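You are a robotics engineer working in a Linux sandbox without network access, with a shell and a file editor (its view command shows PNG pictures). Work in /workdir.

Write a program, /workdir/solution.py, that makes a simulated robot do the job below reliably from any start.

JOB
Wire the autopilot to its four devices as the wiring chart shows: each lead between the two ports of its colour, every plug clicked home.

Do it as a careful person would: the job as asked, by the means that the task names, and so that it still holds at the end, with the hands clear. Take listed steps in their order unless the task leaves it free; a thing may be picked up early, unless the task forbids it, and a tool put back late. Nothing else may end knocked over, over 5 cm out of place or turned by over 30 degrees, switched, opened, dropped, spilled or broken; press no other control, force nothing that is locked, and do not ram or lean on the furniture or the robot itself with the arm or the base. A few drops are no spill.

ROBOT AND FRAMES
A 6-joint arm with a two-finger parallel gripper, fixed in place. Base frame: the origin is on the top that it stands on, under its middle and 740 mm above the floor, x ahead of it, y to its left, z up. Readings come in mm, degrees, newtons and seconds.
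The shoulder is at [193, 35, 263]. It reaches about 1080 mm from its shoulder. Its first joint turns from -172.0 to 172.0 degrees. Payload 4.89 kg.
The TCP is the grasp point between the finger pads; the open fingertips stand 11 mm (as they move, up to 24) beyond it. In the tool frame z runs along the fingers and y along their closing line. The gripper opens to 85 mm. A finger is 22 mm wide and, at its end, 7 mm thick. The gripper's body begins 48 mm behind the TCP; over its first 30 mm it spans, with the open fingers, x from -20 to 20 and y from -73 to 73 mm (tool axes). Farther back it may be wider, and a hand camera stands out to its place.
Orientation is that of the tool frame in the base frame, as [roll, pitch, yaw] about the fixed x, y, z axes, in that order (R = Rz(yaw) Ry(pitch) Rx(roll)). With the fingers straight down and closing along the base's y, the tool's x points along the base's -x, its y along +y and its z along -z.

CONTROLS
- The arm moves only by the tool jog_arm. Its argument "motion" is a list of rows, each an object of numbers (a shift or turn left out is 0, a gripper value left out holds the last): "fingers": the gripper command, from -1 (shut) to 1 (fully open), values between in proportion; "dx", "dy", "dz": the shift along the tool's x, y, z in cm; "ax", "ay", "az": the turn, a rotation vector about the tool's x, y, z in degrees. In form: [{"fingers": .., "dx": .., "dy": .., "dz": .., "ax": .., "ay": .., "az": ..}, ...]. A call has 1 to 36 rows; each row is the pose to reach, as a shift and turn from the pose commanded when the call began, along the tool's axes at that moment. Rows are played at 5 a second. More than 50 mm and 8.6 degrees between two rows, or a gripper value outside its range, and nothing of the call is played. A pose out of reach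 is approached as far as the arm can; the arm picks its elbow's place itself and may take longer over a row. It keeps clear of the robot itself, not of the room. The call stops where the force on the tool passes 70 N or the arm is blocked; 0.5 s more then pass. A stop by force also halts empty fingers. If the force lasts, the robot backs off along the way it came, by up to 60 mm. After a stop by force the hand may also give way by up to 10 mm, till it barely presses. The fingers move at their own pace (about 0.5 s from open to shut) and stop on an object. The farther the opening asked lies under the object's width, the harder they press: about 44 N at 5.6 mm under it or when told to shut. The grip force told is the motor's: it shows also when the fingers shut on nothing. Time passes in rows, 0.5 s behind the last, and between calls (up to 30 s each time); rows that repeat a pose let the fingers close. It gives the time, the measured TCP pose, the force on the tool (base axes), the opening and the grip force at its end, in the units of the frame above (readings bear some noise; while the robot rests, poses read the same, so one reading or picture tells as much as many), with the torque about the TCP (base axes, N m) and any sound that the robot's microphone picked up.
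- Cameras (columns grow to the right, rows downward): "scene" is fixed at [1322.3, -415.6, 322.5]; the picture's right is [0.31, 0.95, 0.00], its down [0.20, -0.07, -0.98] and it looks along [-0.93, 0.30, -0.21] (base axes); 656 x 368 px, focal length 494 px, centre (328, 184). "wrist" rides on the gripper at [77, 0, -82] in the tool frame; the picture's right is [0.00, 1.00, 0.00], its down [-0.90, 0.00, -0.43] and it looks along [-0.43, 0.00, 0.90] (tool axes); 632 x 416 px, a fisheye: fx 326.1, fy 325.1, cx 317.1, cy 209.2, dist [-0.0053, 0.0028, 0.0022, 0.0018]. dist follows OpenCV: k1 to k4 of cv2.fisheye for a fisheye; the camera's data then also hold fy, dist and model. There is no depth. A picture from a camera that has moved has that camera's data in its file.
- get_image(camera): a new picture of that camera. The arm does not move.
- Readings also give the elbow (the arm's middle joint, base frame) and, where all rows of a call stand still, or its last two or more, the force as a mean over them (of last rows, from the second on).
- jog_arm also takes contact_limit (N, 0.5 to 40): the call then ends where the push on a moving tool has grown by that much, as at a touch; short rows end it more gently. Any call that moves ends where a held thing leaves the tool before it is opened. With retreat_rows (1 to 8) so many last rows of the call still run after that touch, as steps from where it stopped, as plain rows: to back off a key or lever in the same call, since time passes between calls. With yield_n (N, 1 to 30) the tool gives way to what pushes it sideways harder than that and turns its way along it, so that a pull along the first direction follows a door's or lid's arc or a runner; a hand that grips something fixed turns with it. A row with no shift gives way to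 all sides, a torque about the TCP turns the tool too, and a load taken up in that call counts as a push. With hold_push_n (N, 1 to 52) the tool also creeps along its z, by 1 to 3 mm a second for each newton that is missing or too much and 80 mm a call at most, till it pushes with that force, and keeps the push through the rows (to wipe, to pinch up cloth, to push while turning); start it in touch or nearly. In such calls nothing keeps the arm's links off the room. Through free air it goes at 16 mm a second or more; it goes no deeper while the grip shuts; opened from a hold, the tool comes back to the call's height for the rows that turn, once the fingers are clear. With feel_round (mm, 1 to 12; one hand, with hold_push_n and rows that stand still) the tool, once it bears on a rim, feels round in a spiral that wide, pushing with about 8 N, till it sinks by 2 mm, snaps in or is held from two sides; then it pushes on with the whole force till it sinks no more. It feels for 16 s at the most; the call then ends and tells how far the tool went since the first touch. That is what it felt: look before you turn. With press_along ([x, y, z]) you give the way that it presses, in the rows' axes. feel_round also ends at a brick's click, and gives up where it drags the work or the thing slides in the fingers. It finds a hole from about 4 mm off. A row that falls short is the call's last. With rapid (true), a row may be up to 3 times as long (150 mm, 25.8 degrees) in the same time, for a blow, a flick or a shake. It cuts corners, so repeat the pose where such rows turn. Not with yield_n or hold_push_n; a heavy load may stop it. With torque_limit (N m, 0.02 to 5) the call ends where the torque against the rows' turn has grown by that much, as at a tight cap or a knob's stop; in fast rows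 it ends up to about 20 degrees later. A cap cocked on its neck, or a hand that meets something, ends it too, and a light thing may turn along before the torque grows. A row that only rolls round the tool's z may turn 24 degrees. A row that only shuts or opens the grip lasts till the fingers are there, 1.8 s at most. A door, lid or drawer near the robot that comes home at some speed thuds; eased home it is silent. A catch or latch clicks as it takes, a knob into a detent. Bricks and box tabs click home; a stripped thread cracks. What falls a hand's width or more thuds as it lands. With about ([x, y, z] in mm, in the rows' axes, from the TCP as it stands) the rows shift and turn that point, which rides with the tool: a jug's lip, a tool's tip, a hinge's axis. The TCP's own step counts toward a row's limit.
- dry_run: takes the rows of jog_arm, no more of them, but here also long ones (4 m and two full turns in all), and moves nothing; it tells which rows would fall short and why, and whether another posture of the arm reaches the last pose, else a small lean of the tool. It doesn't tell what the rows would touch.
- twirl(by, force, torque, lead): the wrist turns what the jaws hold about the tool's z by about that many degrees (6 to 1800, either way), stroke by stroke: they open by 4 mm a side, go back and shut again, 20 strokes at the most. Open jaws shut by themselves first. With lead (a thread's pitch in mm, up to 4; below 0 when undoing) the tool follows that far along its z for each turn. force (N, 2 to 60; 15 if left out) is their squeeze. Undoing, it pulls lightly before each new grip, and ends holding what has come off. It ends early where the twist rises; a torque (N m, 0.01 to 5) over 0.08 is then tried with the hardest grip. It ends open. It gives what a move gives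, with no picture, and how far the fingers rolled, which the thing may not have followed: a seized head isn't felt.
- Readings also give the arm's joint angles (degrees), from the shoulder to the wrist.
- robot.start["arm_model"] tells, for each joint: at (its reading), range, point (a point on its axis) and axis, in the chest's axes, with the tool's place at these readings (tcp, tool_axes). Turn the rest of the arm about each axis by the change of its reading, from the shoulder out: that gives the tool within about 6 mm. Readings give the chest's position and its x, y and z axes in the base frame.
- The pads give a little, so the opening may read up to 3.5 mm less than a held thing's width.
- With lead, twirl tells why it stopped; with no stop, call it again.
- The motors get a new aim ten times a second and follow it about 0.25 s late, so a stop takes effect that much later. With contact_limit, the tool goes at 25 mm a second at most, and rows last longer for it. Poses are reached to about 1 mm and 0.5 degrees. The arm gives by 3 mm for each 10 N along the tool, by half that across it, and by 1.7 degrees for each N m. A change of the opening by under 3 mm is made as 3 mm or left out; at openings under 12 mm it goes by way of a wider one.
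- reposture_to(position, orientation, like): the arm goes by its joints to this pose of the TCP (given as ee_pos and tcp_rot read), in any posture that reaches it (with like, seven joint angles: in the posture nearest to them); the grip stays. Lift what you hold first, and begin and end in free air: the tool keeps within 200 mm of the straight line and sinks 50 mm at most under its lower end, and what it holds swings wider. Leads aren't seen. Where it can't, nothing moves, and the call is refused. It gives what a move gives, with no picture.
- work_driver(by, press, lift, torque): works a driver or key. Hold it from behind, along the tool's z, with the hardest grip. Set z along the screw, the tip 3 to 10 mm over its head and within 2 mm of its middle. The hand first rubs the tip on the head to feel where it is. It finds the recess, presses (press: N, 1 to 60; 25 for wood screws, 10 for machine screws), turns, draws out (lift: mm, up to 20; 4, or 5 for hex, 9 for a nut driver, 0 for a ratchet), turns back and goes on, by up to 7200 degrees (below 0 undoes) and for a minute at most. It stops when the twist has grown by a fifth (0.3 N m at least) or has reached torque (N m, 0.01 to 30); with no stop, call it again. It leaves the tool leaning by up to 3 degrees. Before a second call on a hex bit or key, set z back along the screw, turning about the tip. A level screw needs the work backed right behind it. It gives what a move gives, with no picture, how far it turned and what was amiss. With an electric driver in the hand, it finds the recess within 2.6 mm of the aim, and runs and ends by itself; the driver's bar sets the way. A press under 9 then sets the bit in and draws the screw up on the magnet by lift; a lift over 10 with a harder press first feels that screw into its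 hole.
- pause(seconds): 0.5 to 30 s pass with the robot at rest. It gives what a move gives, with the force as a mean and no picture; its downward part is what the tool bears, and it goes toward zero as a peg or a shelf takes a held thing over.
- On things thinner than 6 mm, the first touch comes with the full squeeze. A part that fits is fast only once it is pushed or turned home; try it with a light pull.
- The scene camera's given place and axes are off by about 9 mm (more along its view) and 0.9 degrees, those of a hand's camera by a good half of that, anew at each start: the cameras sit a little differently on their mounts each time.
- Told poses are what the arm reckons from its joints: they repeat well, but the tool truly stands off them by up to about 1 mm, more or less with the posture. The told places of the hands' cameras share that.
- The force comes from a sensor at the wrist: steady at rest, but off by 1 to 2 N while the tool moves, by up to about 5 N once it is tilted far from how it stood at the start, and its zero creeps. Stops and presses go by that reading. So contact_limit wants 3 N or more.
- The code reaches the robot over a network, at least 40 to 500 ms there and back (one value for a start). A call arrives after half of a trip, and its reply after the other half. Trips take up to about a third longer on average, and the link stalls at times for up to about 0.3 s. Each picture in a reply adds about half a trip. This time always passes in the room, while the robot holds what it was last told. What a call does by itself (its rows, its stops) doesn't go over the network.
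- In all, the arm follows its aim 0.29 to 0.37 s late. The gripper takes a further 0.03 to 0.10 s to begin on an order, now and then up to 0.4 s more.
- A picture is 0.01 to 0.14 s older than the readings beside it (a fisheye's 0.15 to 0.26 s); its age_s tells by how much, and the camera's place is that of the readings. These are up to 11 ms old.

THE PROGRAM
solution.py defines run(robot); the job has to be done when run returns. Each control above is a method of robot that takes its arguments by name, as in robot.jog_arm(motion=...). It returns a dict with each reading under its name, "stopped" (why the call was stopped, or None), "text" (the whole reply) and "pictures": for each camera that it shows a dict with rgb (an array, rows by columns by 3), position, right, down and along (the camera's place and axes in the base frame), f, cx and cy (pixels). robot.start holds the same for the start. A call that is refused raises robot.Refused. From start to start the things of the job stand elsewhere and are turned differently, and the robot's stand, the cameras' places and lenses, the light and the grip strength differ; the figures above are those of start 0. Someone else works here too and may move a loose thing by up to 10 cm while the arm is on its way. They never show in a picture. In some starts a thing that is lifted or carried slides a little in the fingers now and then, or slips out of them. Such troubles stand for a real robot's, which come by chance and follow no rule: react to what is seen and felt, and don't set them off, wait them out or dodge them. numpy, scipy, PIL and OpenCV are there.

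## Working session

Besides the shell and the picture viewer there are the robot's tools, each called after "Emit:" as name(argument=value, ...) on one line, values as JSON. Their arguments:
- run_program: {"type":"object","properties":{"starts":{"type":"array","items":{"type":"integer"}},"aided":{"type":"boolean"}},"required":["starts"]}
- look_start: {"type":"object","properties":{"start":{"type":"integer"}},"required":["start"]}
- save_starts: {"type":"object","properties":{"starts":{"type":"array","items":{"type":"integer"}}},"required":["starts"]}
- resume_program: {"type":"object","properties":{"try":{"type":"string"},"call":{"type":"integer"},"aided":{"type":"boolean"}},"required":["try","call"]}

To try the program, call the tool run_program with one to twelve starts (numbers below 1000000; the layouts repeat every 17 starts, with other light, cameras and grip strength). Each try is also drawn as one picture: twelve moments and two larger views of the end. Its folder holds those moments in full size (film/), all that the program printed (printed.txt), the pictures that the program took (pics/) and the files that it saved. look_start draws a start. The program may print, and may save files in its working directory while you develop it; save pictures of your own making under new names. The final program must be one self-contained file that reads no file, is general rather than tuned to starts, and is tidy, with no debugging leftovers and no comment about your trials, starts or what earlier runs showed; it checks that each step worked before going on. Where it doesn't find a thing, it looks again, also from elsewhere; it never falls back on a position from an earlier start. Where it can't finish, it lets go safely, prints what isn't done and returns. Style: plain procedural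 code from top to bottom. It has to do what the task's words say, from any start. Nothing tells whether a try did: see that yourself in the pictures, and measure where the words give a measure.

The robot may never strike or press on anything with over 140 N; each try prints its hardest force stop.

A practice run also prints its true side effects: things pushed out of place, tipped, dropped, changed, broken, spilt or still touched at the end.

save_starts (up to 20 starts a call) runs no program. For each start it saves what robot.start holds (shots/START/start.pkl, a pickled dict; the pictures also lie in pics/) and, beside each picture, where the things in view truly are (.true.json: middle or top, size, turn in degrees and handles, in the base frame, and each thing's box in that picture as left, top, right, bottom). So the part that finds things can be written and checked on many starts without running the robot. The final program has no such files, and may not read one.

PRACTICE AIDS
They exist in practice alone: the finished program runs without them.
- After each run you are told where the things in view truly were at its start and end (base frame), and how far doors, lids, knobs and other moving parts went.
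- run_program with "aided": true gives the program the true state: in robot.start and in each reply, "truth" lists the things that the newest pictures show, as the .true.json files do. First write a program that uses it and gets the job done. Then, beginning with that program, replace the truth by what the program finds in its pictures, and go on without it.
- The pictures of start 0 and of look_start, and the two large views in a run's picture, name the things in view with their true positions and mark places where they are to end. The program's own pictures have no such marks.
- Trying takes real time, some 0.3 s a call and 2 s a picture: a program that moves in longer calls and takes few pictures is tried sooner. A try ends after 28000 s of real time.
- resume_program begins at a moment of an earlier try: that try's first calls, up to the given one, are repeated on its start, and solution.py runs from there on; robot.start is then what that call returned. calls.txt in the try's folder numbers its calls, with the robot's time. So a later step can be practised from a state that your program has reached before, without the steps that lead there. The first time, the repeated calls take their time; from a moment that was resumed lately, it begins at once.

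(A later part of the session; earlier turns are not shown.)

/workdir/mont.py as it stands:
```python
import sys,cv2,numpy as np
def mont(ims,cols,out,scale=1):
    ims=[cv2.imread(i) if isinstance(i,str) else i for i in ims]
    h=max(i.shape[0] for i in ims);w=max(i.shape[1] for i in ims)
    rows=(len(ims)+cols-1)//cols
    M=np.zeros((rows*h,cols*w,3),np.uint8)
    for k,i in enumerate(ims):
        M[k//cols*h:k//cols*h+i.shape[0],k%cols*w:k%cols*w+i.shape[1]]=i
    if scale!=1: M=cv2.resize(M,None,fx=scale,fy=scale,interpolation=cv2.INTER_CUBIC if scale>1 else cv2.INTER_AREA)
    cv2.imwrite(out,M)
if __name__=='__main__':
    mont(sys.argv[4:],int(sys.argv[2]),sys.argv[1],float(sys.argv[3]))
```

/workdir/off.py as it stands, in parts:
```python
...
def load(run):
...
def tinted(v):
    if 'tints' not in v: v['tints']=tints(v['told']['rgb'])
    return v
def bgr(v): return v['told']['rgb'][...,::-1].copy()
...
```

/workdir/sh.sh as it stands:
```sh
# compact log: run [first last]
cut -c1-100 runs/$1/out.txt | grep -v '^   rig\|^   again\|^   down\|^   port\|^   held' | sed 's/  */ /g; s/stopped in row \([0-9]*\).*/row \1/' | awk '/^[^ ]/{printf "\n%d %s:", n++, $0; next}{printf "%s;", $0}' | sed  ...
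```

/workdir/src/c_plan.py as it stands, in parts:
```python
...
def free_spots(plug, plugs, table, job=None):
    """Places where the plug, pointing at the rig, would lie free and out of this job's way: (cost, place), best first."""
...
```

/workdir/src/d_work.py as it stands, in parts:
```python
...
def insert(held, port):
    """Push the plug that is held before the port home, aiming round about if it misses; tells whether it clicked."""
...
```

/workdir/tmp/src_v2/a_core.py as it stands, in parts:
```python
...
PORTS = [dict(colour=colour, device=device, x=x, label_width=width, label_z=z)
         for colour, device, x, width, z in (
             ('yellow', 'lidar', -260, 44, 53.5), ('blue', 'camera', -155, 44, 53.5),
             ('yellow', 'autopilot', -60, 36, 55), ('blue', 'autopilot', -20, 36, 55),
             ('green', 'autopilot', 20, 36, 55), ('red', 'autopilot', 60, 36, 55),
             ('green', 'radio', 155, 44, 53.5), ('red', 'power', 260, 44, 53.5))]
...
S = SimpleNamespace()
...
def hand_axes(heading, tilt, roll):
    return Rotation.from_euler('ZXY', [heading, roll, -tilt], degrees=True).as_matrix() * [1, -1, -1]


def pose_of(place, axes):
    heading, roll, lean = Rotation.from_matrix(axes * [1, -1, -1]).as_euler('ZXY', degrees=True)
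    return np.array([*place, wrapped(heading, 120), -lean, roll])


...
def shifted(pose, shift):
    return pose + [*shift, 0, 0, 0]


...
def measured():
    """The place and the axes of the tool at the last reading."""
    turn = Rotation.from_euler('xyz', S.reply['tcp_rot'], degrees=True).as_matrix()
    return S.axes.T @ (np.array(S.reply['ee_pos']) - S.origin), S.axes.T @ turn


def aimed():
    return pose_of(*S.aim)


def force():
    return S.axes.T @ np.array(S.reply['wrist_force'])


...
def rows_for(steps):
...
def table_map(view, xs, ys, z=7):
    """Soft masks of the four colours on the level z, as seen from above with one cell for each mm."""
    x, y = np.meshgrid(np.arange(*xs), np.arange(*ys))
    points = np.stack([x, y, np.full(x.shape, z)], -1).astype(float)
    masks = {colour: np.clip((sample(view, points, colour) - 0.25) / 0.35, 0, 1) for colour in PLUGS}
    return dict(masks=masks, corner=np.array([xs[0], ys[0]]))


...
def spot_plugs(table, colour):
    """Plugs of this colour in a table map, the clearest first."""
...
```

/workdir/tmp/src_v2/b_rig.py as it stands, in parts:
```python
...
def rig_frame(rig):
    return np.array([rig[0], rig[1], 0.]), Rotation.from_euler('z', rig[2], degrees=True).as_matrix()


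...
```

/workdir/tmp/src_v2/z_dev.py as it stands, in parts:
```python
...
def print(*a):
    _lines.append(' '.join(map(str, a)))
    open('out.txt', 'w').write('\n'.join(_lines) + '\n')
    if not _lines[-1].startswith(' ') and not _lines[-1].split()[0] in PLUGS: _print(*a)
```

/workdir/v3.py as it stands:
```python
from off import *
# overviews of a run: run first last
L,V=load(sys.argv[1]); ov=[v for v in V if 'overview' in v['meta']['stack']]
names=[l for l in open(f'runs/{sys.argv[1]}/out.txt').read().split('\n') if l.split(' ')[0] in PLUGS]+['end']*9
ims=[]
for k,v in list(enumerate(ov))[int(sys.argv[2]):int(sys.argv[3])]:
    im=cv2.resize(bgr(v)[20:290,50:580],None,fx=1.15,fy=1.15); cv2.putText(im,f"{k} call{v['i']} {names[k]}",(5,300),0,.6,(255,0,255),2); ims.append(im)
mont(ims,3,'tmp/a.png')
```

```bash
cd /workdir; sh sh.sh 025_start55 | cut -c1-260; tail -22 runs/025_start55/out.txt | cut -c1-150; sh sh.sh 025_start56 | cut -c1-260; python v3.py 025_start55 0 15
```

```text
0 red autopilot: seen [ 78.7 -98.6 7.2] [109.06, 0.7, 0.0] 2; width 12.9 37.2; push 20 True -0.6 [ 0.7 -2.3 -1.6];
1 blue parked for -260: seen [-240. -32.8 7.2] [78.03, -0.66, 0.0] 2; no hold;
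2 blue parked for -260: seen [-240.2 -32.6 6. ] [78.05, -0.59, 0.0] 2; no hold;
3 blue parked for -260: seen [-240.3 -32.6 6.3] [78.03, -0.63, 0.0] 2; no hold;
4 yellow lidar: seen [-43.7 -49.9 7.6] [102.93, 1.11, 0.0] 2; flip [-101.8, 17.7, 0.0, 110.8, -59.9, -84.5, -146.9]; width 16.0 37.5; push 20 False 9.3 [ 0. -1.1 2.2]; push 20 False 9.0 [-0.1 -1.3 2.1]; push 20 False 8.2 [ 0.1 -0.8 -0.8]; push 20 False 9.0 [-0
5 yellow autopilot: seen [-47.4 -62.4 7.4] [79.66, 1.14, 0.0] 2; width 16.0 36.7; push 20 True 0.3 [-0.2 -2.6 -1.7];
6 blue autopilot: seen [-181.4 -45.5 6.6] [77.83, 0.02, 0.0] 2; width 16.0 36.7; push 20 True -0.2 [ 0.2 -1.6 -1.4];
7 blue camera: seen [-224.5 -33.5 5.3] [133.6, -1.22, 0.0] 1; width 16.0 36.8; push 20 True 0.1 [-0.1 -1.8 -2. ];
8 yellow lidar: seen [-109.9 -73. 7.5] [95.88, 0.86, 0.0] 2; flip [-101.9, 17.6, 0.0, 111.1, -59.7, -84.5, -147.1]; width 16.0 36.9; push 20 False 9.9 [-0.2 -0.5 -2.2]; push 20 False 9.9 [ 0. -0.1 -0.3]; push 20 False 9.9 [-0.6 -0.9 -3.9]; push 20 False 9.3 [-
9 green parked for 260: seen [241.9 -49.2 7. ] [88.38, 0.78, 0.0] 2; cord 13 12.9 1 [88. 12.]; lay [310. -70. 6.5] 13 1;
10 red power: seen [138.1 -75.6 7.4] [111.76, -0.4, 0.0] 2; width 12.5 36.7; push 20 True -0.3 [ 0.4 -1.6 -1.2];
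11 green autopilot: seen [184.5 -46.4 7.5] [93.25, 0.7, 0.0] 2; width 12.9 36.8; push 20 True -0.1 [ 0.6 -2. -1.2];
12 yellow lidar: seen [-114.8 -91.5 8.2] [93.14, -0.96, 0.0] 2; no grip; cord 19 16.0 1 [93. 40.]; lay [-100. -70. 6.5] 19 1;
13 green radio: seen [282.3 -76.3 7.3] [25.72, 0.88, 0.0] 2; width 12.9 36.6; push 20 True -0.6 [ 0.1 -2.3 -1.5];
14 yellow lidar: seen [-101.8 -69. 7.9] [90.05, -0.78, 0.0] 2; flip [-102.0, 17.6, 0.0, 111.0, -59.7, -84.4, -147.4]; width 16.0 36.7; push 20 False 6.9 [-0.1 -1.4 -0.8]; push 26 False 6.8 [-0.9 -2.2 -1.2]; push 30 False 6.5 [-1. -3. -1.]; push 20 False 13.2 [
15 review -155 True [-149.7 -17.1 40.1]: width 16.0 36.9; push 20 False 1.6 [ 0.1 -1.6 -0.7]; push 26 False 1.6 [ 0.6 -0.6 -0.5]; push 30 False 1.6 [ 0.8 -1.5 -0.5];
16 DONE 8 933.9 [3, 0, 0, 0, 0, 0, 0, 0] [0, 3, 1, 0] 1:
   held [ 0.01 -0.54] [-0.37  0.05 -0.68]
   push 20 False 13.2 [ 0.4 -0.6  2.2]
   held [-0.44  0.32] [-0.3   0.07 -0.69]
   push 20 True 4.1 [ 2.   8.6 -0.3]
   flip [-101.9, -11.1, 0.0, 136.4, 116.8, 84.4, 32.8]
   port -260 [-0.5 -0.4 -0. ] 0.0
   port -155 [ 5.3 -2.1  0.1] 0.01
review -155 True [-149.7  -17.1   40.1]
   again [ 0.2 -0.6  0. ] 0.01 [-147.  -29.   61.  102.   34.    0.] 25
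   down [ 0.1 -0.1 -0.   0.   0.   0. ] [0.8 0.1 2.1]
   width 16.0 36.9
   held [-0.59  0.07] [0.45 0.03 0.25]
   push 20 False 1.6 [ 0.1 -1.6 -0.7]
   push 26 False 1.6 [ 0.6 -0.6 -0.5]
   push 30 False 1.6 [ 0.8 -1.5 -0.5]
   port -60 [-0.5  0.7 -0. ] 0.0
   port -20 [ 0.1  0.8 -0. ] 0.0
   port 20 [ 0.2  0.9 -0. ] 0.0
   port 60 [0.4 0.8 0. ] 0.0
   port 155 [-0.3  1.  -0. ] 0.0
   port 260 [ 0.1  0.8 -0. ] 0.0
DONE 8 933.9 [3, 0, 0, 0, 0, 0, 0, 0] [0, 3, 1, 0] 1
0 yellow autopilot: seen [-50.8 -78.7 7.8] [109.28, 1.67, 0.0] 2; width 15.8 36.7; push 20 True 0.2 [-0.3 -1.8 2.2];
1 red power: seen [ 88.5 -53. 6.5] [60.54, 0.9, 0.0] 2; width 12.9 36.9; push 20 True 0.2 [-0.5 -1.2 -1.5];
2 blue autopilot: seen [-188. -79.2 6.8] [83.39, 1.18, 0.01] 2; width 15.8 36.9; push 20 True 0.2 [ 1.2 -2.2 -0.7];
3 red autopilot: seen [ 49.8 -32.4 7.4] [133.31, 1.36, 0.0] 2; width 12.9 36.2; push 20 True 0.0 [ 1. -1.7 -0.4];
4 green autopilot: seen [166.5 -48.6 6.4] [55.51, 0.87, 0.0] 2; width 12.9 36.5; push 20 True -0.2 [-0.8 -0.6 -1.2];
5 blue camera: seen [-232.9 -68.3 6.3] [142.88, 1.15, 0.01] 2; width 15.8 36.9; push 20 True 0.1 [ 0. -2. -1.3];
6 yellow lidar: seen [-108.7 -98.6 7.5] [106.63, 1.68, 0.0] 2; width 15.8 37.2; push 20 True 0.1 [-0.5 -2. -0.5];
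7 green radio: seen [217.4 -81.8 6.5] [56.8, 1.33, 0.0] 2; no grip; cord 1 12.9 5 [57. 0.]; lay [ 220. -160. 6.5] 1 1;
8 green radio: seen [ 262.7 -137.4 6.4] [47.02, 0.81, 0.0] 2; width 12.9 37.1; push 20 True -0.2 [ 0.3 -1.6 -1.1];
9 review 260 True None:
10 red power: seen [249. -63.4 8.5] [70.07, -5.53, 0.0] 2; width 12.9 36.7; push 20 True 0.2 [-0.4 -1.6 2.3];
11 DONE 8 617.2 [0, 0, 0, 0, 0, 0, 1, 0] [0, 0, 0, 0] 0:
```

View /workdir/tmp/a.png

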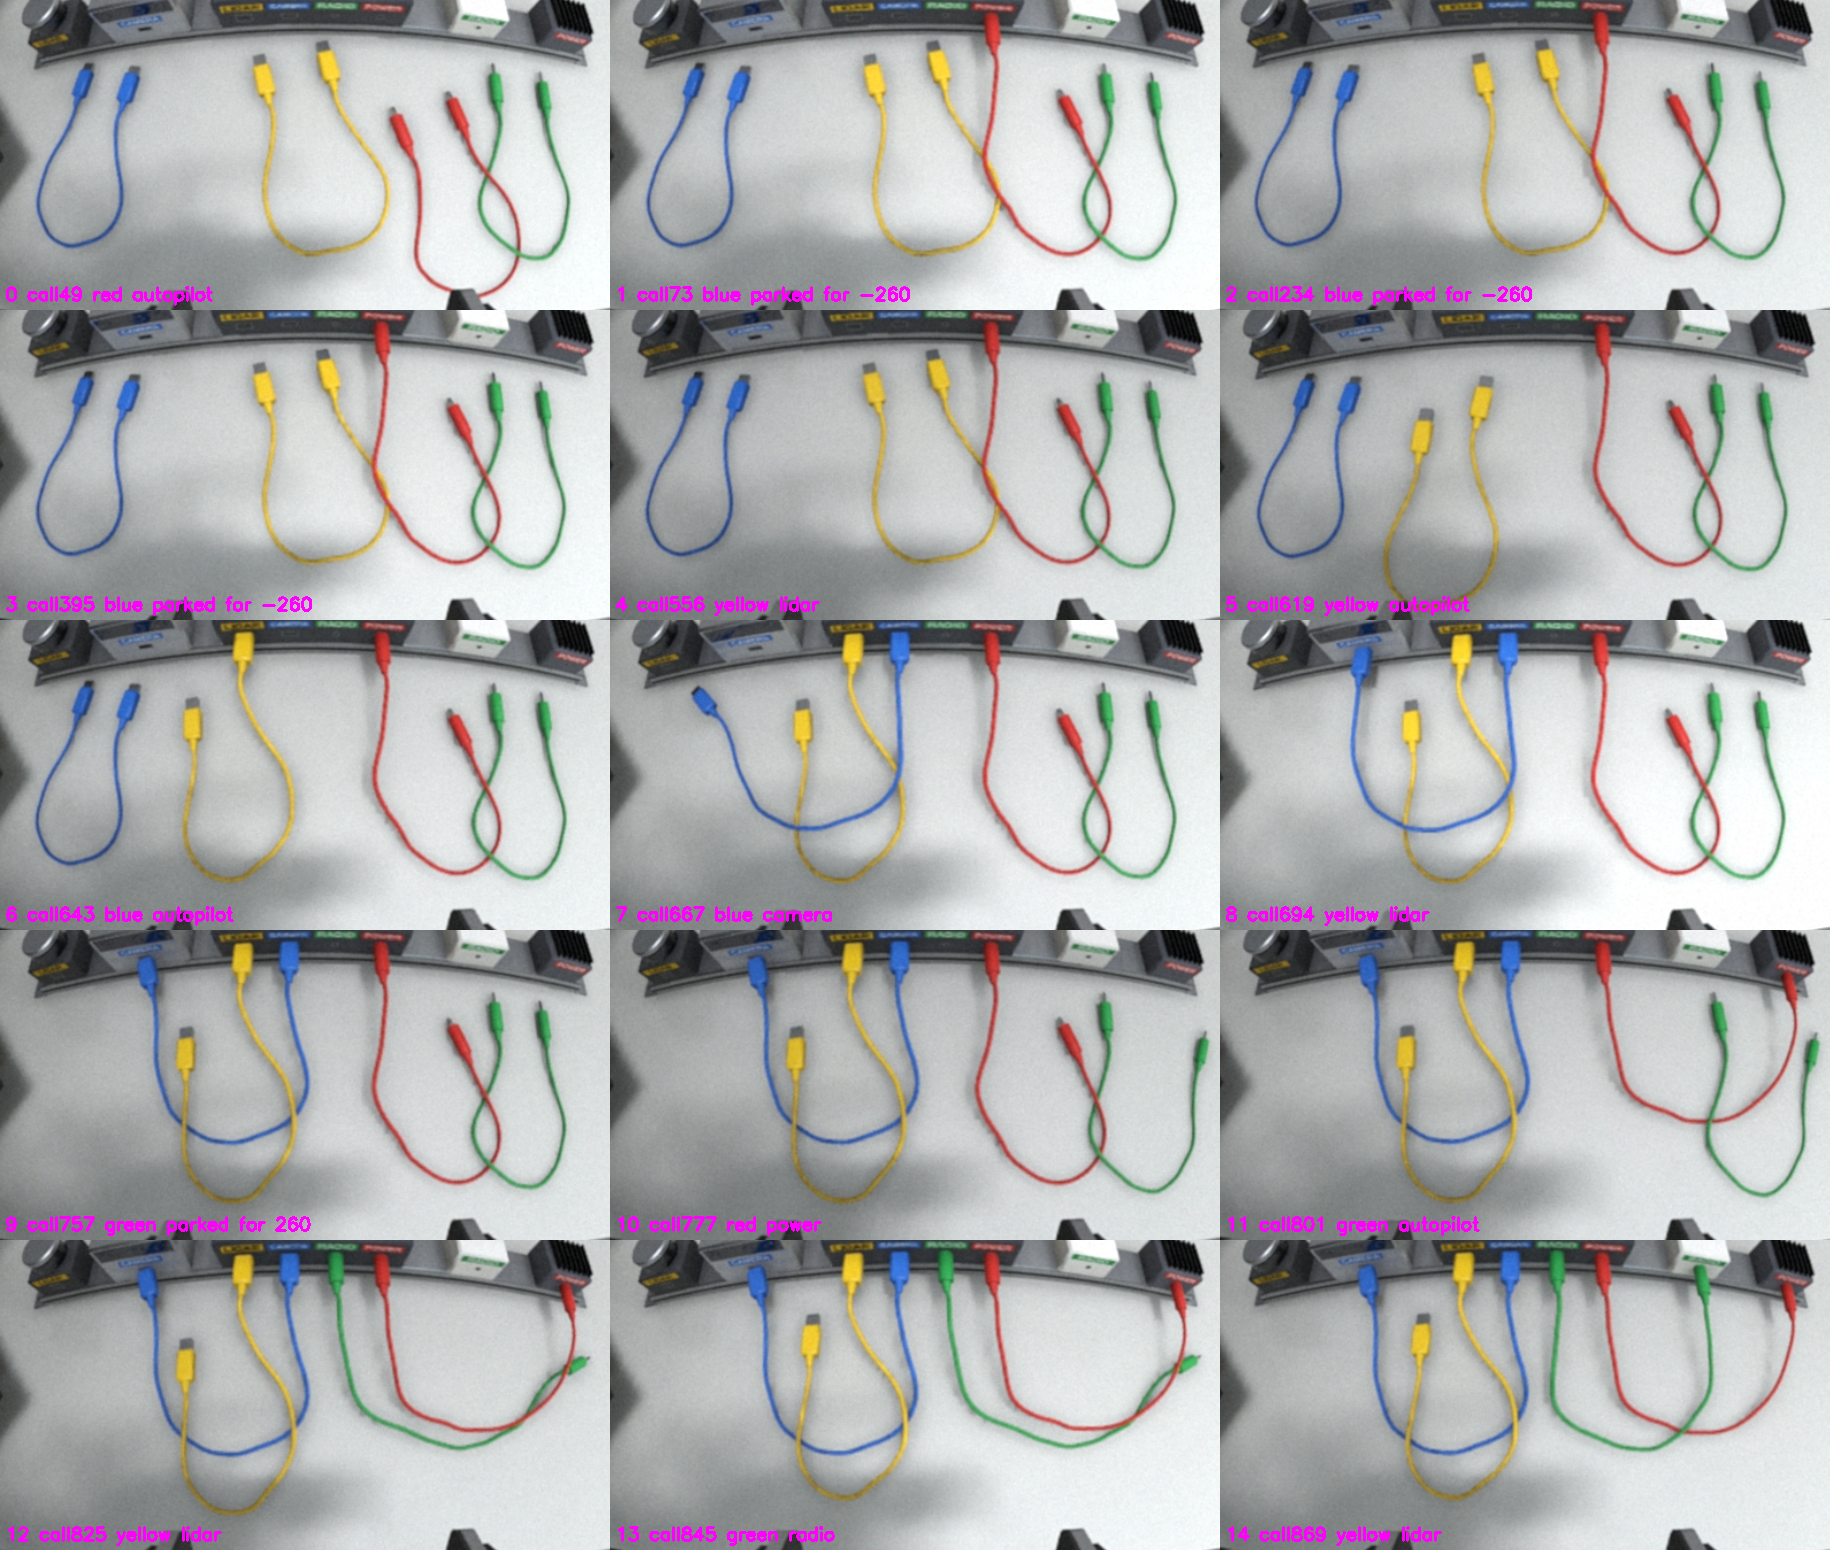

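```bash
cd /workdir; grep -n '' runs/025_start55/out.txt | awk -F: '/yellow lidar/{p=1} /^[0-9]*:[a-z]/&&!/yellow lidar/{p=0} p' | cut -d: -f2- | sed 's/  */ /g' | tr '\n' ';' | sed 's/yellow lidar/\n&/g'; echo; head -1 runs/025_start55/out.txt; for r in 024_start36 024_start38 025_start53; do sh sh.sh $r | grep lidar | cut -c1-400; done
```

```text
yellow lidar; seen [-43.7 -49.9 7.6] [102.93, 1.11, 0.0] 2; flip [-101.8, 17.7, 0.0, 110.8, -59.9, -84.5, -146.9]; again [ 0.4 -1.7 -0. ] 0.02 [-42. -56. 27. 103. 14. 0.] 29; down [ 0. 0. -0. -0. 0. -0.] [ 0.3 -0.4 1.3]; width 16.0 37.5; held [-2. -0.03] [-0.63 0.04 -0.36]; held [-0.16 0.53] [-0.25 0.09 -1.19]; push 20 False 9.3 [ 0. -1.1 2.2]; held [ 0.01 -0.18] [ 0.12 0.07 -1.12]; push 20 False 9.0 [-0.1 -1.3 2.1]; held [-0.31 -0.3 ] [-0.05 0.08 -1.13]; push 20 False 8.2 [ 0.1 -0.8 -0.8]; held [0.25 0.14] [-0.53 0.08 -0.99]; push 20 False 9.0 [-0.4 -0.7 -0.8]; held [-0.31 -0.02] [-0.03 0.08 -0.92]; push 20 False 8.7 [ 0.8 0.1 -0.3]; held [0.12 0.29] [-0.09 0.08 -1.16]; push 20 False 11.7 [ 0.9 -0.6 4. ]; lay [-100. -70. 6.5] 7 1; flip [-101.9, -11.3, 0.0, 136.8, 117.4, 84.4, 33.0];
yellow lidar; seen [-109.9 -73. 7.5] [95.88, 0.86, 0.0] 2; flip [-101.9, 17.6, 0.0, 111.1, -59.7, -84.5, -147.1]; again [ 0.1 -1.8 -0. ] 0.02 [-109. -79. 27. 96. 14. 0.] 29; down [ 0. -0.1 0. 0. 0. 0. ] [0.4 0.4 1.5]; width 16.0 36.9; held [-2.2 0.1] [-0.78 0.04 -0.52]; held [-0.5 0.42] [-0.86 0.09 -1.15]; push 20 False 9.9 [-0.2 -0.5 -2.2]; held [-0.15 -0.08] [-0.59 0.09 -1.26]; push 20 False 9.9 [ 0. -0.1 -0.3]; held [ 0.03 -0.06] [-0.64 0.09 -1.28]; push 20 False 9.9 [-0.6 -0.9 -3.9]; held [0.11 0.14] [-1.13 0.1 -1.21]; push 20 False 9.3 [-0.6 -1.1 -3.2]; held [ 0.44 -0.28] [-0.43 0.09 -1.26]; push 20 False 8.4 [ 1.5 1.8 -0.8]; held [-0.24 -0.38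] [-0.49 0.08 -1. ]; push 20 False 8.9 [-0.3 -0.8 2.3]; lay [-110. -70. 6.5] 7 1; flip [-101.9, -11.2, 0.0, 136.6, 117.1, 84.5, 32.6];
yellow lidar; seen [-114.8 -91.5 8.2] [93.14, -0.96, 0.0] 2; no grip; again [-0.1 0. -0. ] 0.0 [-113. -117. 26. 93. 40. 0.] 23; down [ 0. -0.1 -0.1 -0. 0.1 -0. ] [ 1. -0.8 2.9]; cord 19 16.0 1 [93. 40.]; lay [-100. -70. 6.5] 19 1;
yellow lidar; seen [-101.8 -69. 7.9] [90.05, -0.78, 0.0] 2; flip [-102.0, 17.6, 0.0, 111.0, -59.7, -84.4, -147.4]; again [ 0.2 -2. -0. ] 0.02 [-102. -75. 27. 90. 14. 0.] 29; down [ 0.1 -0.1 0. 0. 0.1 0. ] [ 0.2 -0.6 1.7]; width 16.0 36.7; held [-2.29 0.19] [-0.79 0.04 -0.34]; held [0.14 0.23] [-0.53 0.05 -0.79]; push 20 False 6.9 [-0.1 -1.4 -0.8]; push 26 False 6.8 [-0.9 -2.2 -1.2]; push 30 False 6.5 [-1. -3. -1.]; held [ 0.01 -0.54] [-0.37 0.05 -0.68]; push 20 False 13.2 [ 0.4 -0.6 2.2]; held [-0.44 0.32] [-0.3 0.07 -0.69]; push 20 True 4.1 [ 2. 8.6 -0.3]; flip [-101.9, -11.1, 0.0, 136.4, 116.8, 84.4, 32.8]; port -260 [-0.5 -0.4 -0. ] 0.0; port -155 [ 5.3 -2.1 0.1] 0.01;
   rig at [ 435.2 -327.9  -45.1], from 40 label sightings that agree to 0.30 px
9 yellow lidar: seen [-98.9 -69.3 7.8] [103.13, 1.01, 0.0] 2; flip [-101.7, 17.8, 0.0, 110.6, -60.0, -84.6, -147.1]; width 16.1 35.2; push 20 True 3.1 [-1.1 -1.3 -1. ]; flip [-101.7, -10.7, 0.0, 136.2, 116.9, 84.5, 33.2];
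4 yellow lidar: seen [-43.7 -50.1 7.7] [102.67, 0.94, 0.0] 2; flip [-102.1, 17.6, 0.0, 110.9, -59.8, -84.4, -147.6]; width 16.0 38.7; push 20 True 2.9 [-0.1 -1.3 -0.8]; flip [-102.0, -10.9, 0.0, 136.3, 116.8, 84.6, 32.5];
6 yellow lidar: seen [-102.9 -65.3 7.1] [96.0, 0.28, 0.0] 2; flip [-101.8, 17.7, 0.0, 110.9, -59.8, -84.5, -147.3]; width 15.9 21.7; push 20 True 2.7 [-1.2 -1.3 -1. ]; flip [-101.9, -10.9, 0.0, 136.4, 116.9, 84.4, 32.6];
```

```bash
cd /workdir; grep -l 'feel_round\|yield_n' *.py src/*.py; python - <<'E'
from off import *
L,V=load('025_start55')
n=0
for i,(name,k,r,m) in enumerate(L):
    if 'push_home' in m['stack'] and r['joint angles'][5]<0:
        S.origin,S.axes,S.reply=m['origin'],m['axes'],r
        p=pose_of(*measured())
        print(i,len(k['motion']),p.round(1),r['stopped'],(S.axes.T@r['moment']).round(2),r['joint angles'][4])
        if n in (0,13): print(r['text'][:900])
        n+=1
ims=[]
for v in V:
    if 'check_held' in v['meta']['stack'] or ('insert' in v['meta']['stack']) and v['reply']['joint angles'][5]<0:
        ims.append(cv2.resize(bgr(v)[130:330,217:417],None,fx=2.2,fy=2.2))
mont([ims[i] for i in (0,5,6,-1)],4,'tmp/a.png')
E
```

```text
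src/x_tol.py
586 25 [-259.2  -28.    60.7   90.    13.9    0. ] stopped in row 11: the force on the tool changed by as much as was asked; the commanded pose now lies on the row's line, as far along as the tool got [0.04 0.04 0.02] -28.7
clock: 286.8
ee_pos: [232.4, -164.1, 60.7]
tcp_rot: [180.0, -13.9, 44.9]
wrist_force: [-0.9, -1.1, 3.3]
moment: [0.05, 0.0, 0.02]
grip_width: 16.0
gripper_force: 36.8
joint angles: [-90.8, 24.5, 0.0, 136.8, -28.7, -80.3, -136.6]
elbow: [63.9, -175.9, 650.0]
joints allow a turn about the tool's z of: [310.0, -30.0]
chest position: [0.0, -0.1, 262.9]
chest axes: [[1.0, 0.0, 0.0], [0.0, 1.0, 0.0], [0.0, 0.0, 1.0]]
stopped in row 11: the force on the tool changed by as much as was asked; the commanded pose now lies on the row's line, as far along as the tool got
590 25 [-259.3  -27.7   60.7   90.1   14.    -0.1] stopped in row 14: the force on the tool changed by as much as was asked; the commanded pose now lies on the row's line, as far along as the tool got [-0.04 -0.03  0.  ] -28.7
594 25 [-259.3  -26.3   61.    90.2   13.2    0. ] stopped in row 15: the force on the tool changed by as much as was asked; the commanded pose now lies on the row's line, as far along as the tool got [-0.13 -0.05  0.  ] -28.4
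598 25 [-259.5  -27.6   60.7   90.2   13.9   -0. ] stopped in row 14: the force on the tool changed by as much as was asked; the commanded pose now lies on the row's line, as far along as the tool got [-0.12 -0.06  0.  ] -28.7
602 25 [-259.5  -26.9   60.8   90.3   13.6   -0.1] stopped in row 14: the force on the tool changed by as much as was asked; the commanded pose now lies on the row's line, as far along as the tool got [-0.08  0.08  0.01] -28.4
606 25 [-259.5  -30.2   59.9   90.    14.2    0.3] stopped in row 10: the force on the tool changed by as much as was asked; the commanded pose now lies on the row's line, as far along as the tool got [ 0.04  0.05 -0.03] -29.0
724 24 [-259.4  -28.2   59.7   90.3   12.8    0.3] stopped in row 14: the force on the tool changed by as much as was asked; the commanded pose now lies on the row's line, as far along as the tool got [-0.14  0.08  0.03] -28.3
728 24 [-259.4  -28.2   59.4   90.1   13.3   -0.1] stopped in row 13: the force on the tool changed by as much as was asked; the commanded pose now lies on the row's line, as far along as the tool got [-0.21  0.11 -0.02] -28.1
732 25 [-259.5  -28.1   59.7   89.8   12.8   -0.1] stopped in row 13: the force on the tool changed by as much as was asked; the commanded pose now lies on the row's line, as far along as the tool got [-0.18 -0.11  0.01] -27.9
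736 25 [-259.   -27.7   60.1   90.3   13.1    0. ] stopped in row 14: the force on the tool changed by as much as was asked; the commanded pose now lies on the row's line, as far along as the tool got [-0.13 -0.06  0.03] -28.2
740 25 [-259.7  -27.4   60.3   89.9   13.6   -0. ] stopped in row 15: the force on the tool changed by as much as was asked; the commanded pose now lies on the row's line, as far along as the tool got [-0.07 -0.06 -0.03] -28.3
744 25 [-259.5  -27.7   60.    90.    13.7    0.1] stopped in row 14: the force on the tool changed by as much as was asked; the commanded pose now lies on the row's line, as far along as the tool got [ 0.03 -0.04  0.04] -28.5
897 25 [-259.5  -26.    61.    89.9   13.9    0. ] stopped in row 16: the force on the tool changed by as much as was asked; the commanded pose now lies on the row's line, as far along as the tool got [ 0.13 -0.04  0.03] -28.7
898 16 [-259.4  -25.7   61.3   90.2   13.2   -0.1] stopped in row 9: the force on the tool changed by as much as was asked; the commanded pose now lies on the row's line, as far along as the tool got [ 0.04 -0.11  0.  ] -28.4
clock: 872.9
ee_pos: [233.9, -162.3, 61.3]
tcp_rot: [179.9, -13.2, 45.1]
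wrist_force: [-3.0, -1.4, 0.0]
moment: [-0.05, -0.1, 0.0]
grip_width: 16.0
gripper_force: 36.6
joint angles: [-89.8, 23.9, 0.0, 137.0, -28.4, -80.6, -135.6]
elbow: [68.0, -172.0, 651.9]
joints allow a turn about the tool's z of: [310.0, -40.0]
chest position: [0.0, -0.1, 262.9]
chest axes: [[1.0, 0.0, 0.0], [0.0, 1.0, 0.0], [0.0, 0.0, 1.0]]
stopped in row 9: the force on the tool changed by as much as was asked; the commanded pose now lies on the row's line, as far along as the tool got
899 16 [-259.4  -25.4   61.3   90.1   13.2   -0.1] stopped in row 10: the force on the tool changed by as much as was asked; the commanded pose now lies on the row's line, as far along as the tool got [ 0.06 -0.11  0.  ] -28.4
903 24 [-259.9  -32.7   60.3   89.5   14.8    0.2] stopped in row 7: the force on the tool changed by as much as was asked; the commanded pose now lies on the row's line, as far along as the tool got [0.1 0.  0. ] -29.2
907 25 [-259.5  -22.8   60.7   90.1   14.    -0.4] stopped in row 17: the force on the tool changed by as much as was asked; the commanded pose now lies on the row's line, as far along as the tool got [ 0.18 -0.05 -0.05] -28.3
```

View /workdir/tmp/a.png

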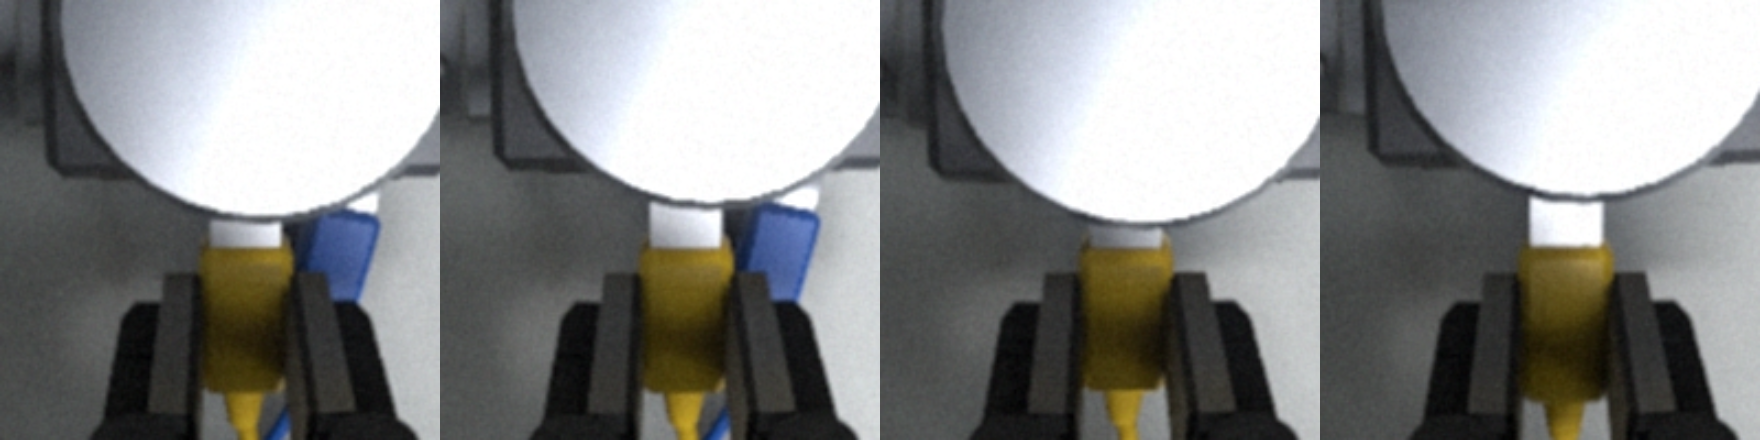

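```bash
cd /workdir; cat src/x_tol.py; sed -n '583,590p' runs/025_start55/calls.txt | cut -c1-120; python - <<'E'
from off import *
L,V=load('025_start55')
for i in range(581,588): print(i,L[i][0],L[i][3]['stack'][-3:],L[i][2].get('clock'))
m=L[585][3]; print(m['origin'].tolist(), np.degrees(np.arctan2(m['axes'][1,0],m['axes'][0,0])), m['mount'].tolist())
E
```

```text
def run(robot):
    S.robot, S.reply, S.seated = robot, robot.start, []
    S.origin, S.axes, S.mount = np.zeros(3), np.eye(3), np.zeros(6)
    S.aim = measured()
    find_rig(); print(S.mount.round(2))
    for colour in ('yellow','red','green','blue'):
        table, plugs = overview(0)
        plug, port = [j for j in next_jobs(plugs) if j[1]['colour']==colour][0]
        print(port)
        seen = examine(plug)
        grip = seen and choose_grip(seen[0], port, seen[1])
        if not grip: continue
        held = pick_up(seen[0], *grip)
        tip = PLUGS[colour]['tip']
        home = hand_for(held, seated_plug(port)['middle'])
        before = shifted(home, [0, -tip - 3, 0])
        lifted = aimed(); lifted[2] = before[2] + 24
        move(lifted, shifted(before, [0, -12, 24]), step=12, rest=0)
        settle(before); held = check_held(held)
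        for axis in (0, 2):
            out = []
            for d in (-3,-2,-1.3,-0.6,0,0.6,1.3,2,3):
                o = np.eye(3)[axis]*d
                settle(shifted(before, o))
                e = pose_of(*measured()) - before
                move(shifted(home, o+[0,-1,0]), step=1.0, contact_limit=7)
                out.append(f"{e[axis]:.1f}:{short_of_home(held, port):.1f}{'S' if 'snap' in S.reply['text'] else ''}")
                S.aim = measured(); move(shifted(aimed(), [0, before[1]-aimed()[1], 0]), step=3)
            print('  xyz'[axis+2], *out)
        check_held(held)
        settle(shifted(before, [0,0,-3.5]))
        move(shifted(home, [0,0,-3.5]), step=1.0, contact_limit=7)
        print('rim', short_of_home(held, port))
        move(aimed(), rest=1, hold_push_n=20, feel_round=5, press_along=[float(v) for v in S.aim[1].T@[0,1,0]])
        print([l for l in S.reply['text'].split('\n') if l.split(':')[0] not in ('ee_pos','tcp_rot','moment','joint angles','elbow','chest position','chest axes','grip_width','gripper_force')], (pose_of(*measured())-home).round(1))
        S.aim = measured(); move(aimed()); print(force().round(1), short_of_home(held, port))
        check_held(held)
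        if 'snap' not in S.reply['text']: push_home(held, port)
        S.aim = measured(); out=[]
        for k in range(14):
            move(shifted(aimed(), [0,-1.2,0])); out.append(f"{short_of_home(held, port):.1f}:{force()[1]:.0f}"+('!' if 'heard' in S.reply['text'] else ''))
        print('pull', *out)
        push_home(held, port)
        let_go(PLUGS[colour]['width']+9); S.seated.append(port)
583 280.0 s jog_arm
584 282.3 s jog_arm
585 282.5 s get_image
586 283.9 s jog_arm
587 286.8 s jog_arm
588 288.8 s jog_arm
589 288.9 s get_image
590 290.3 s jog_arm
581 jog_arm ['carry', 'draw_out', 'move'] 268.5
582 jog_arm ['plug_in', 'carry', 'move'] 280.0
583 jog_arm ['plug_in', 'carry', 'move'] 282.3
584 get_image ['plug_in', 'insert', 'look'] None
585 jog_arm ['plug_in', 'insert', 'move'] 283.9
586 jog_arm ['insert', 'push_home', 'move'] 286.8
587 jog_arm ['insert', 'back_off', 'move'] 288.8
[435.1900412738601, -327.906661687616, 0.0] -45.09619545189357 [-3.6405512530166417, -3.590103458057964, -1.4281710466116946, -1.0249684510025292, -0.22604700399088093, 0.1340783128881828]
```

```bash
cd /workdir; cat > src/x_jam.py <<'E'

def run(robot):
    S.robot, S.reply, S.seated = robot, robot.start, []
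    S.origin, S.axes = rig_frame([435.19, -327.907, -45.096]); S.mount = np.array([-3.64,-3.59,-1.428,-1.025,-0.226,0.134])
    S.aim, S.readings = measured(), 1
    def say(t): print(t, pose_of(*measured()).round(1), force().round(1), (S.axes.T@S.reply['moment']).round(2), 'SNAP' if 'snap' in S.reply['text'] else '')
    def go(p, **k):
        S.reply = S.robot.jog_arm(motion=rows_for([p]*4), **k); S.aim = p[:3], hand_axes(*p[3:])
    base = aimed(); go(base); say('rest')
    for d in (1,2,3,1,-1,-2,0):
        go(shifted(base,[0,0,d])); say(f'z{d}')
    for d in (1,2,-1,-2,0):
        go(shifted(base,[d,0,0])); say(f'x{d}')
    for d in (2,4,-2,-4,0):
        go(base+[0,0,0,0,d,0]); say(f'tilt{d}')
    for d in (2,4,6,8,10,12,14,16):
        go(shifted(base,[0,d,0])); say(f'y{d}')
E
cat src/a_core.py src/b_rig.py src/c_plan.py src/d_work.py src/x_jam.py > solution.py
```

```text
(no output)
```

Emit:
resume_program(try="runs/025_start55", call=587)

```text
start 55: the program ran to its end; ended at 327 s after 26 calls; force stops 0; side effects: rig yellow lead a is still touched; picture: runs/026_start55/film.png
truly, at the start (base frame, mm): yellow lead middle [339.0, -436.0, 3.0]; yellow plug middle [370.0, -331.0, 7.0], turned -32.0 degrees; yellow plug middle [421.0, -363.0, 7.0], turned -32.0 degrees; blue lead middle [171.0, -263.0, 3.0]; blue plug middle [242.0, -182.0, 6.0], turned -57.0 degrees; blue plug middle [275.0, -232.0, 6.0], turned -57.0 degrees; green lead middle [476.0, -585.0, 4.0]; green plug middle [531.0, -489.0, 7.0], turned -47.0 degrees; green plug middle [573.0, -533.0, 7.0], turned -46.0 degrees; red lead middle [403.0, -560.0, 4.0]; red plug middle [421.0, -454.0, 7.0], turned -26.0 degrees; red plug middle [475.0, -480.0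, 7.0], turned -26.0 degrees; wiring chart middle [520.0, -105.0, 133.0], turned -43.0 degrees
truly, at the end (base frame, mm): yellow lead middle [226.0, -290.0, 12.0]; yellow plug middle [242.0, -154.0, 39.0], turned -45.0 degrees; yellow plug middle [378.0, -340.0, 7.0], turned -98.0 degrees; blue lead middle [171.0, -263.0, 3.0]; blue plug middle [242.0, -182.0, 6.0], turned -57.0 degrees; blue plug middle [275.0, -232.0, 6.0], turned -57.0 degrees; green lead middle [472.0, -580.0, 4.0]; green plug middle [531.0, -490.0, 7.0], turned -47.0 degrees; green plug middle [573.0, -533.0, 7.0], turned -47.0 degrees; red lead middle [408.0, -506.0, 14.0]; red plug middle [467.0, -381.0, 40.0], turned -45.0 degrees; red plug middle [478.0, -480.0, 7.0], turned -23.0 degrees; wiring chart middle [520.0, -105.0, 133.0], turned -43.0 degrees; power bank middle [271.0, 243.0, 8.0], turned -49.0 degrees
8.1   61.    90.    13.8    0. ] [ 0.4 -0.2  1.2] [-0.01  0.04  0.  ] 
z2 [-259.2  -28.1   61.    90.    13.7    0. ] [ 0.2 -0.2 -2.2] [-0.1   0.03  0.01] 
z3 [-259.3  -28.    61.2   90.    13.5   -0. ] [-0.1 -0.8 -5.2] [-0.16 -0.01  0.  ] 
z1 [-259.3  -28.1   61.    90.    13.8    0. ] [ 0.1 -0.9  0. ] [ 0.01  0.   -0.01] 
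z-1 [-259.2  -28.2   60.8   90.    14.2    0. ] [ 0.6 -1.8  6.6] [ 0.16  0.02 -0.01] 
z-2 [-259.3  -28.3   60.7   90.    14.3    0. ] [ 0.3 -2.3 10.1] [ 0.25 -0.1  -0.03] 
z0 [-259.2  -28.2   60.8   90.    14.1    0. ] [ 0.3 -1.3  4.4] [ 0.13  0.01 -0.01] 
x1 [-2.592e+02 -2.830e+01  6.080e+01  9.010e+01  1.410e+01  1.000e-01] [-1.8  0.4  3.7] [0.08 0.03 0.06] 
x2 [-259.   -28.2   60.9   90.4   14.1    0.3] [-6.3 -1.9  3.9] [0.11 0.08 0.18] 
x-1 [-2.595e+02 -2.830e+01  6.080e+01  8.990e+01  1.420e+01 -2.000e-01] [5.1 0.1 4.1] [ 0.12  0.02 -0.12] 
x-2 [-2.596e+02 -2.830e+01  6.080e+01  8.990e+01  1.420e+01 -2.000e-01] [4.8 0.3 4.1] [ 0.08  0.01 -0.12] 
x0 [-259.5  -28.3   60.8   90.1   14.2    0. ] [ 1.1 -1.5  4.1] [ 0.14  0.06 -0.02] 
tilt2 [-2.595e+02 -2.880e+01  5.990e+01  9.020e+01  1.590e+01 -1.000e-01] [ 0.  -2.3 -1.2] [-0.16  0.03  0.  ] 
tilt4 [-259.4  -29.5   59.    90.3   17.4    0. ] [-2.1 -6.1  0.2] [-0.27 -0.06  0.01] 
tilt-2 [-2.595e+02 -2.740e+01  6.150e+01  9.040e+01  1.230e+01 -2.000e-01] [0.4 1.6 4.5] [ 0.11 -0.01 -0.03] 
tilt-4 [-2.593e+02 -2.690e+01  6.230e+01  9.040e+01  1.090e+01 -1.000e-01] [0.5 2.3 7. ] [0.26 0.08 0.01] 
tilt0 [-2.596e+02 -2.860e+01  6.060e+01  9.030e+01  1.420e+01 -2.000e-01] [ 0.7 -0.7  3. ] [-0.    0.07 -0.01] 
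y2 [-2.595e+02 -2.830e+01  6.070e+01  9.040e+01  1.390e+01 -2.000e-01] [-1.3 -6.4  4.6] [-0.16  0.08  0.06] 
y4 [-2.595e+02 -2.810e+01  6.090e+01  9.040e+01  1.360e+01 -2.000e-01] [ -1.7 -11.4   4.5] [-0.21  0.08  0.05] 
y6 [-2.593e+02 -2.740e+01  6.100e+01  9.040e+01  1.330e+01 -2.000e-01] [ -1.4 -15.3   4.9] [-0.3   0.1   0.05] 
y8 [-2.592e+02 -2.650e+01  6.130e+01  9.060e+01  1.290e+01 -1.000e-01] [ -3.3 -20.2   5. ] [-0.46  0.06  0.08] 
y10 [-2.594e+02 -2.580e+01  6.150e+01  9.050e+01  1.280e+01 -2.000e-01] [ -1.  -22.5   5.2] [-0.47  0.13  0.06] 
y12 [-2.593e+02 -2.520e+01  6.150e+01  9.050e+01  1.260e+01 -1.000e-01] [ -3.3 -27.1   7.9] [-0.49  0.12  0.1 ] 
y14 [-2.593e+02 -2.260e+01  6.180e+01  9.050e+01  1.250e+01 -1.000e-01] [ -3.4 -24.8   8.4] [-0.64  0.07  0.05] 
y16 [-2.593e+02 -2.050e+01  6.190e+01  9.050e+01  1.250e+01 -2.000e-01] [ -3.  -26.5   7.7] [-0.55  0.03  0.03] SNAP
```

```bash
cd /workdir; python v3.py 025_start56 4 10
```

```text
(no output)
```

View /workdir/tmp/a.png

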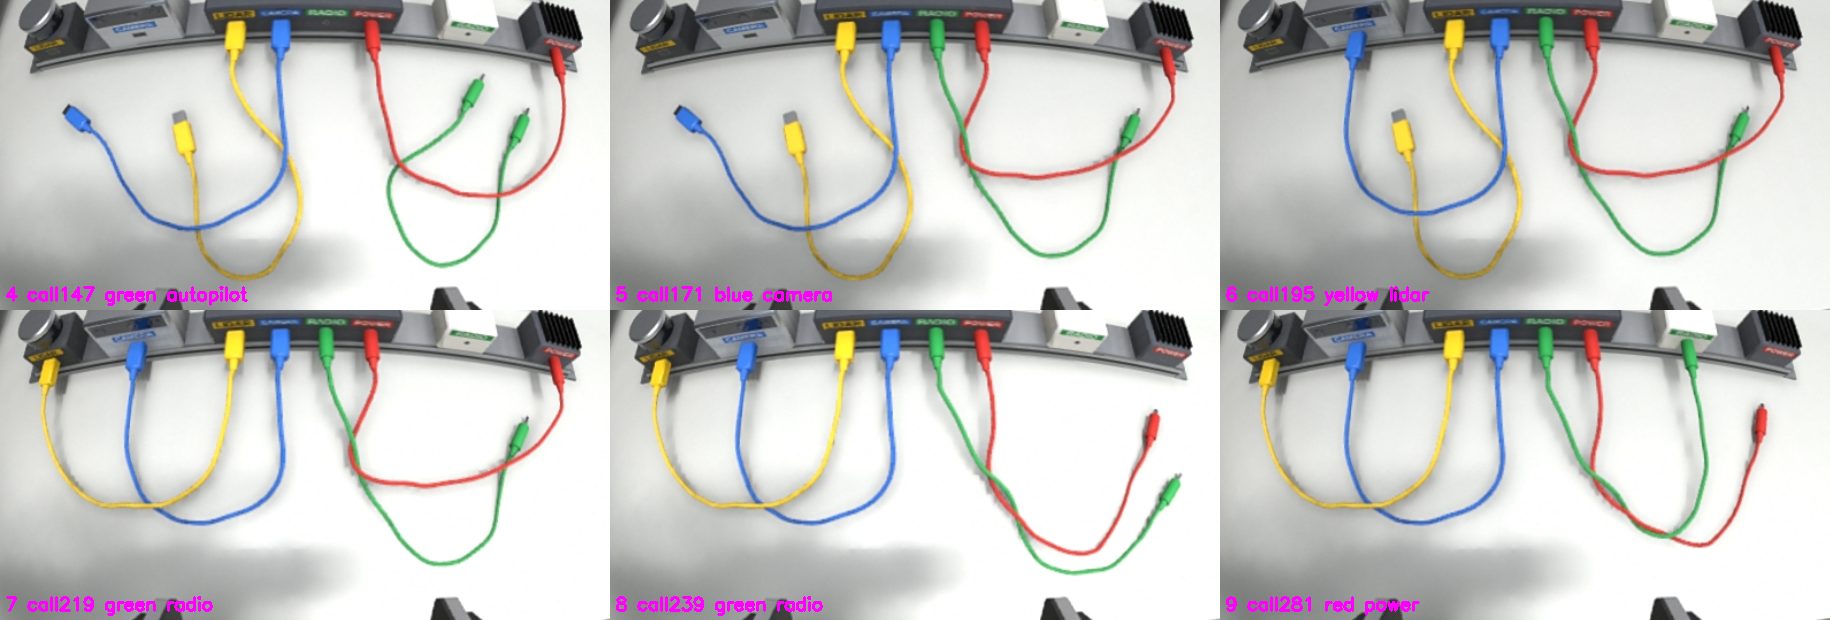

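```bash
cd /workdir; cat > tmp/d6.py <<'E'
import sys; sys.path.insert(0,'/workdir')
from off import *
L,V=load('025_start56'); v=tinted([v for v in V if 'overview' in v['meta']['stack']][7])
S.seated=[p for p in PORTS if p['x']!=155]
table=table_map(v,(-560,560),(-420,30))
plugs=[p for p in spot_plugs(table,'green') if p['middle'][1]<-30][:1]
sp=free_spots(plugs[0],plugs,table)
print(plugs,[(round(c),s[:2]) for c,s in sp[:6]],[(round(c),s[:2]) for c,s in sp if s[1]==-70 and 100<s[0]<230])
m=table['masks']; im=np.stack([m['blue'],m['green']+m['yellow'],m['red']+m['yellow']],-1)[::-1]
cv2.imwrite('tmp/a.png',np.clip(im*255,0,255).astype(np.uint8)[:330,200:900])
E
python tmp/d6.py
```

```text
[{'score': 0.96007239818573, 'colour': 'green', 'heading': 54, 'pitch': 0, 'middle': array([220. , -79. ,   6.5])}] [(38, array([160., -70.])), (43, array([150., -70.])), (51, array([140., -70.])), (59, array([170., -70.])), (59, array([130., -70.])), (67, array([120., -70.]))] [(38, array([160., -70.])), (43, array([150., -70.])), (51, array([140., -70.])), (59, array([170., -70.])), (59, array([130., -70.])), (67, array([120., -70.])), (75, array([110., -70.])), (104, array([180., -70.])), (153, array([190., -70.])), (201, array([200., -70.])), (292, array([210., -70.])), (459, array([220., -70.]))]
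```

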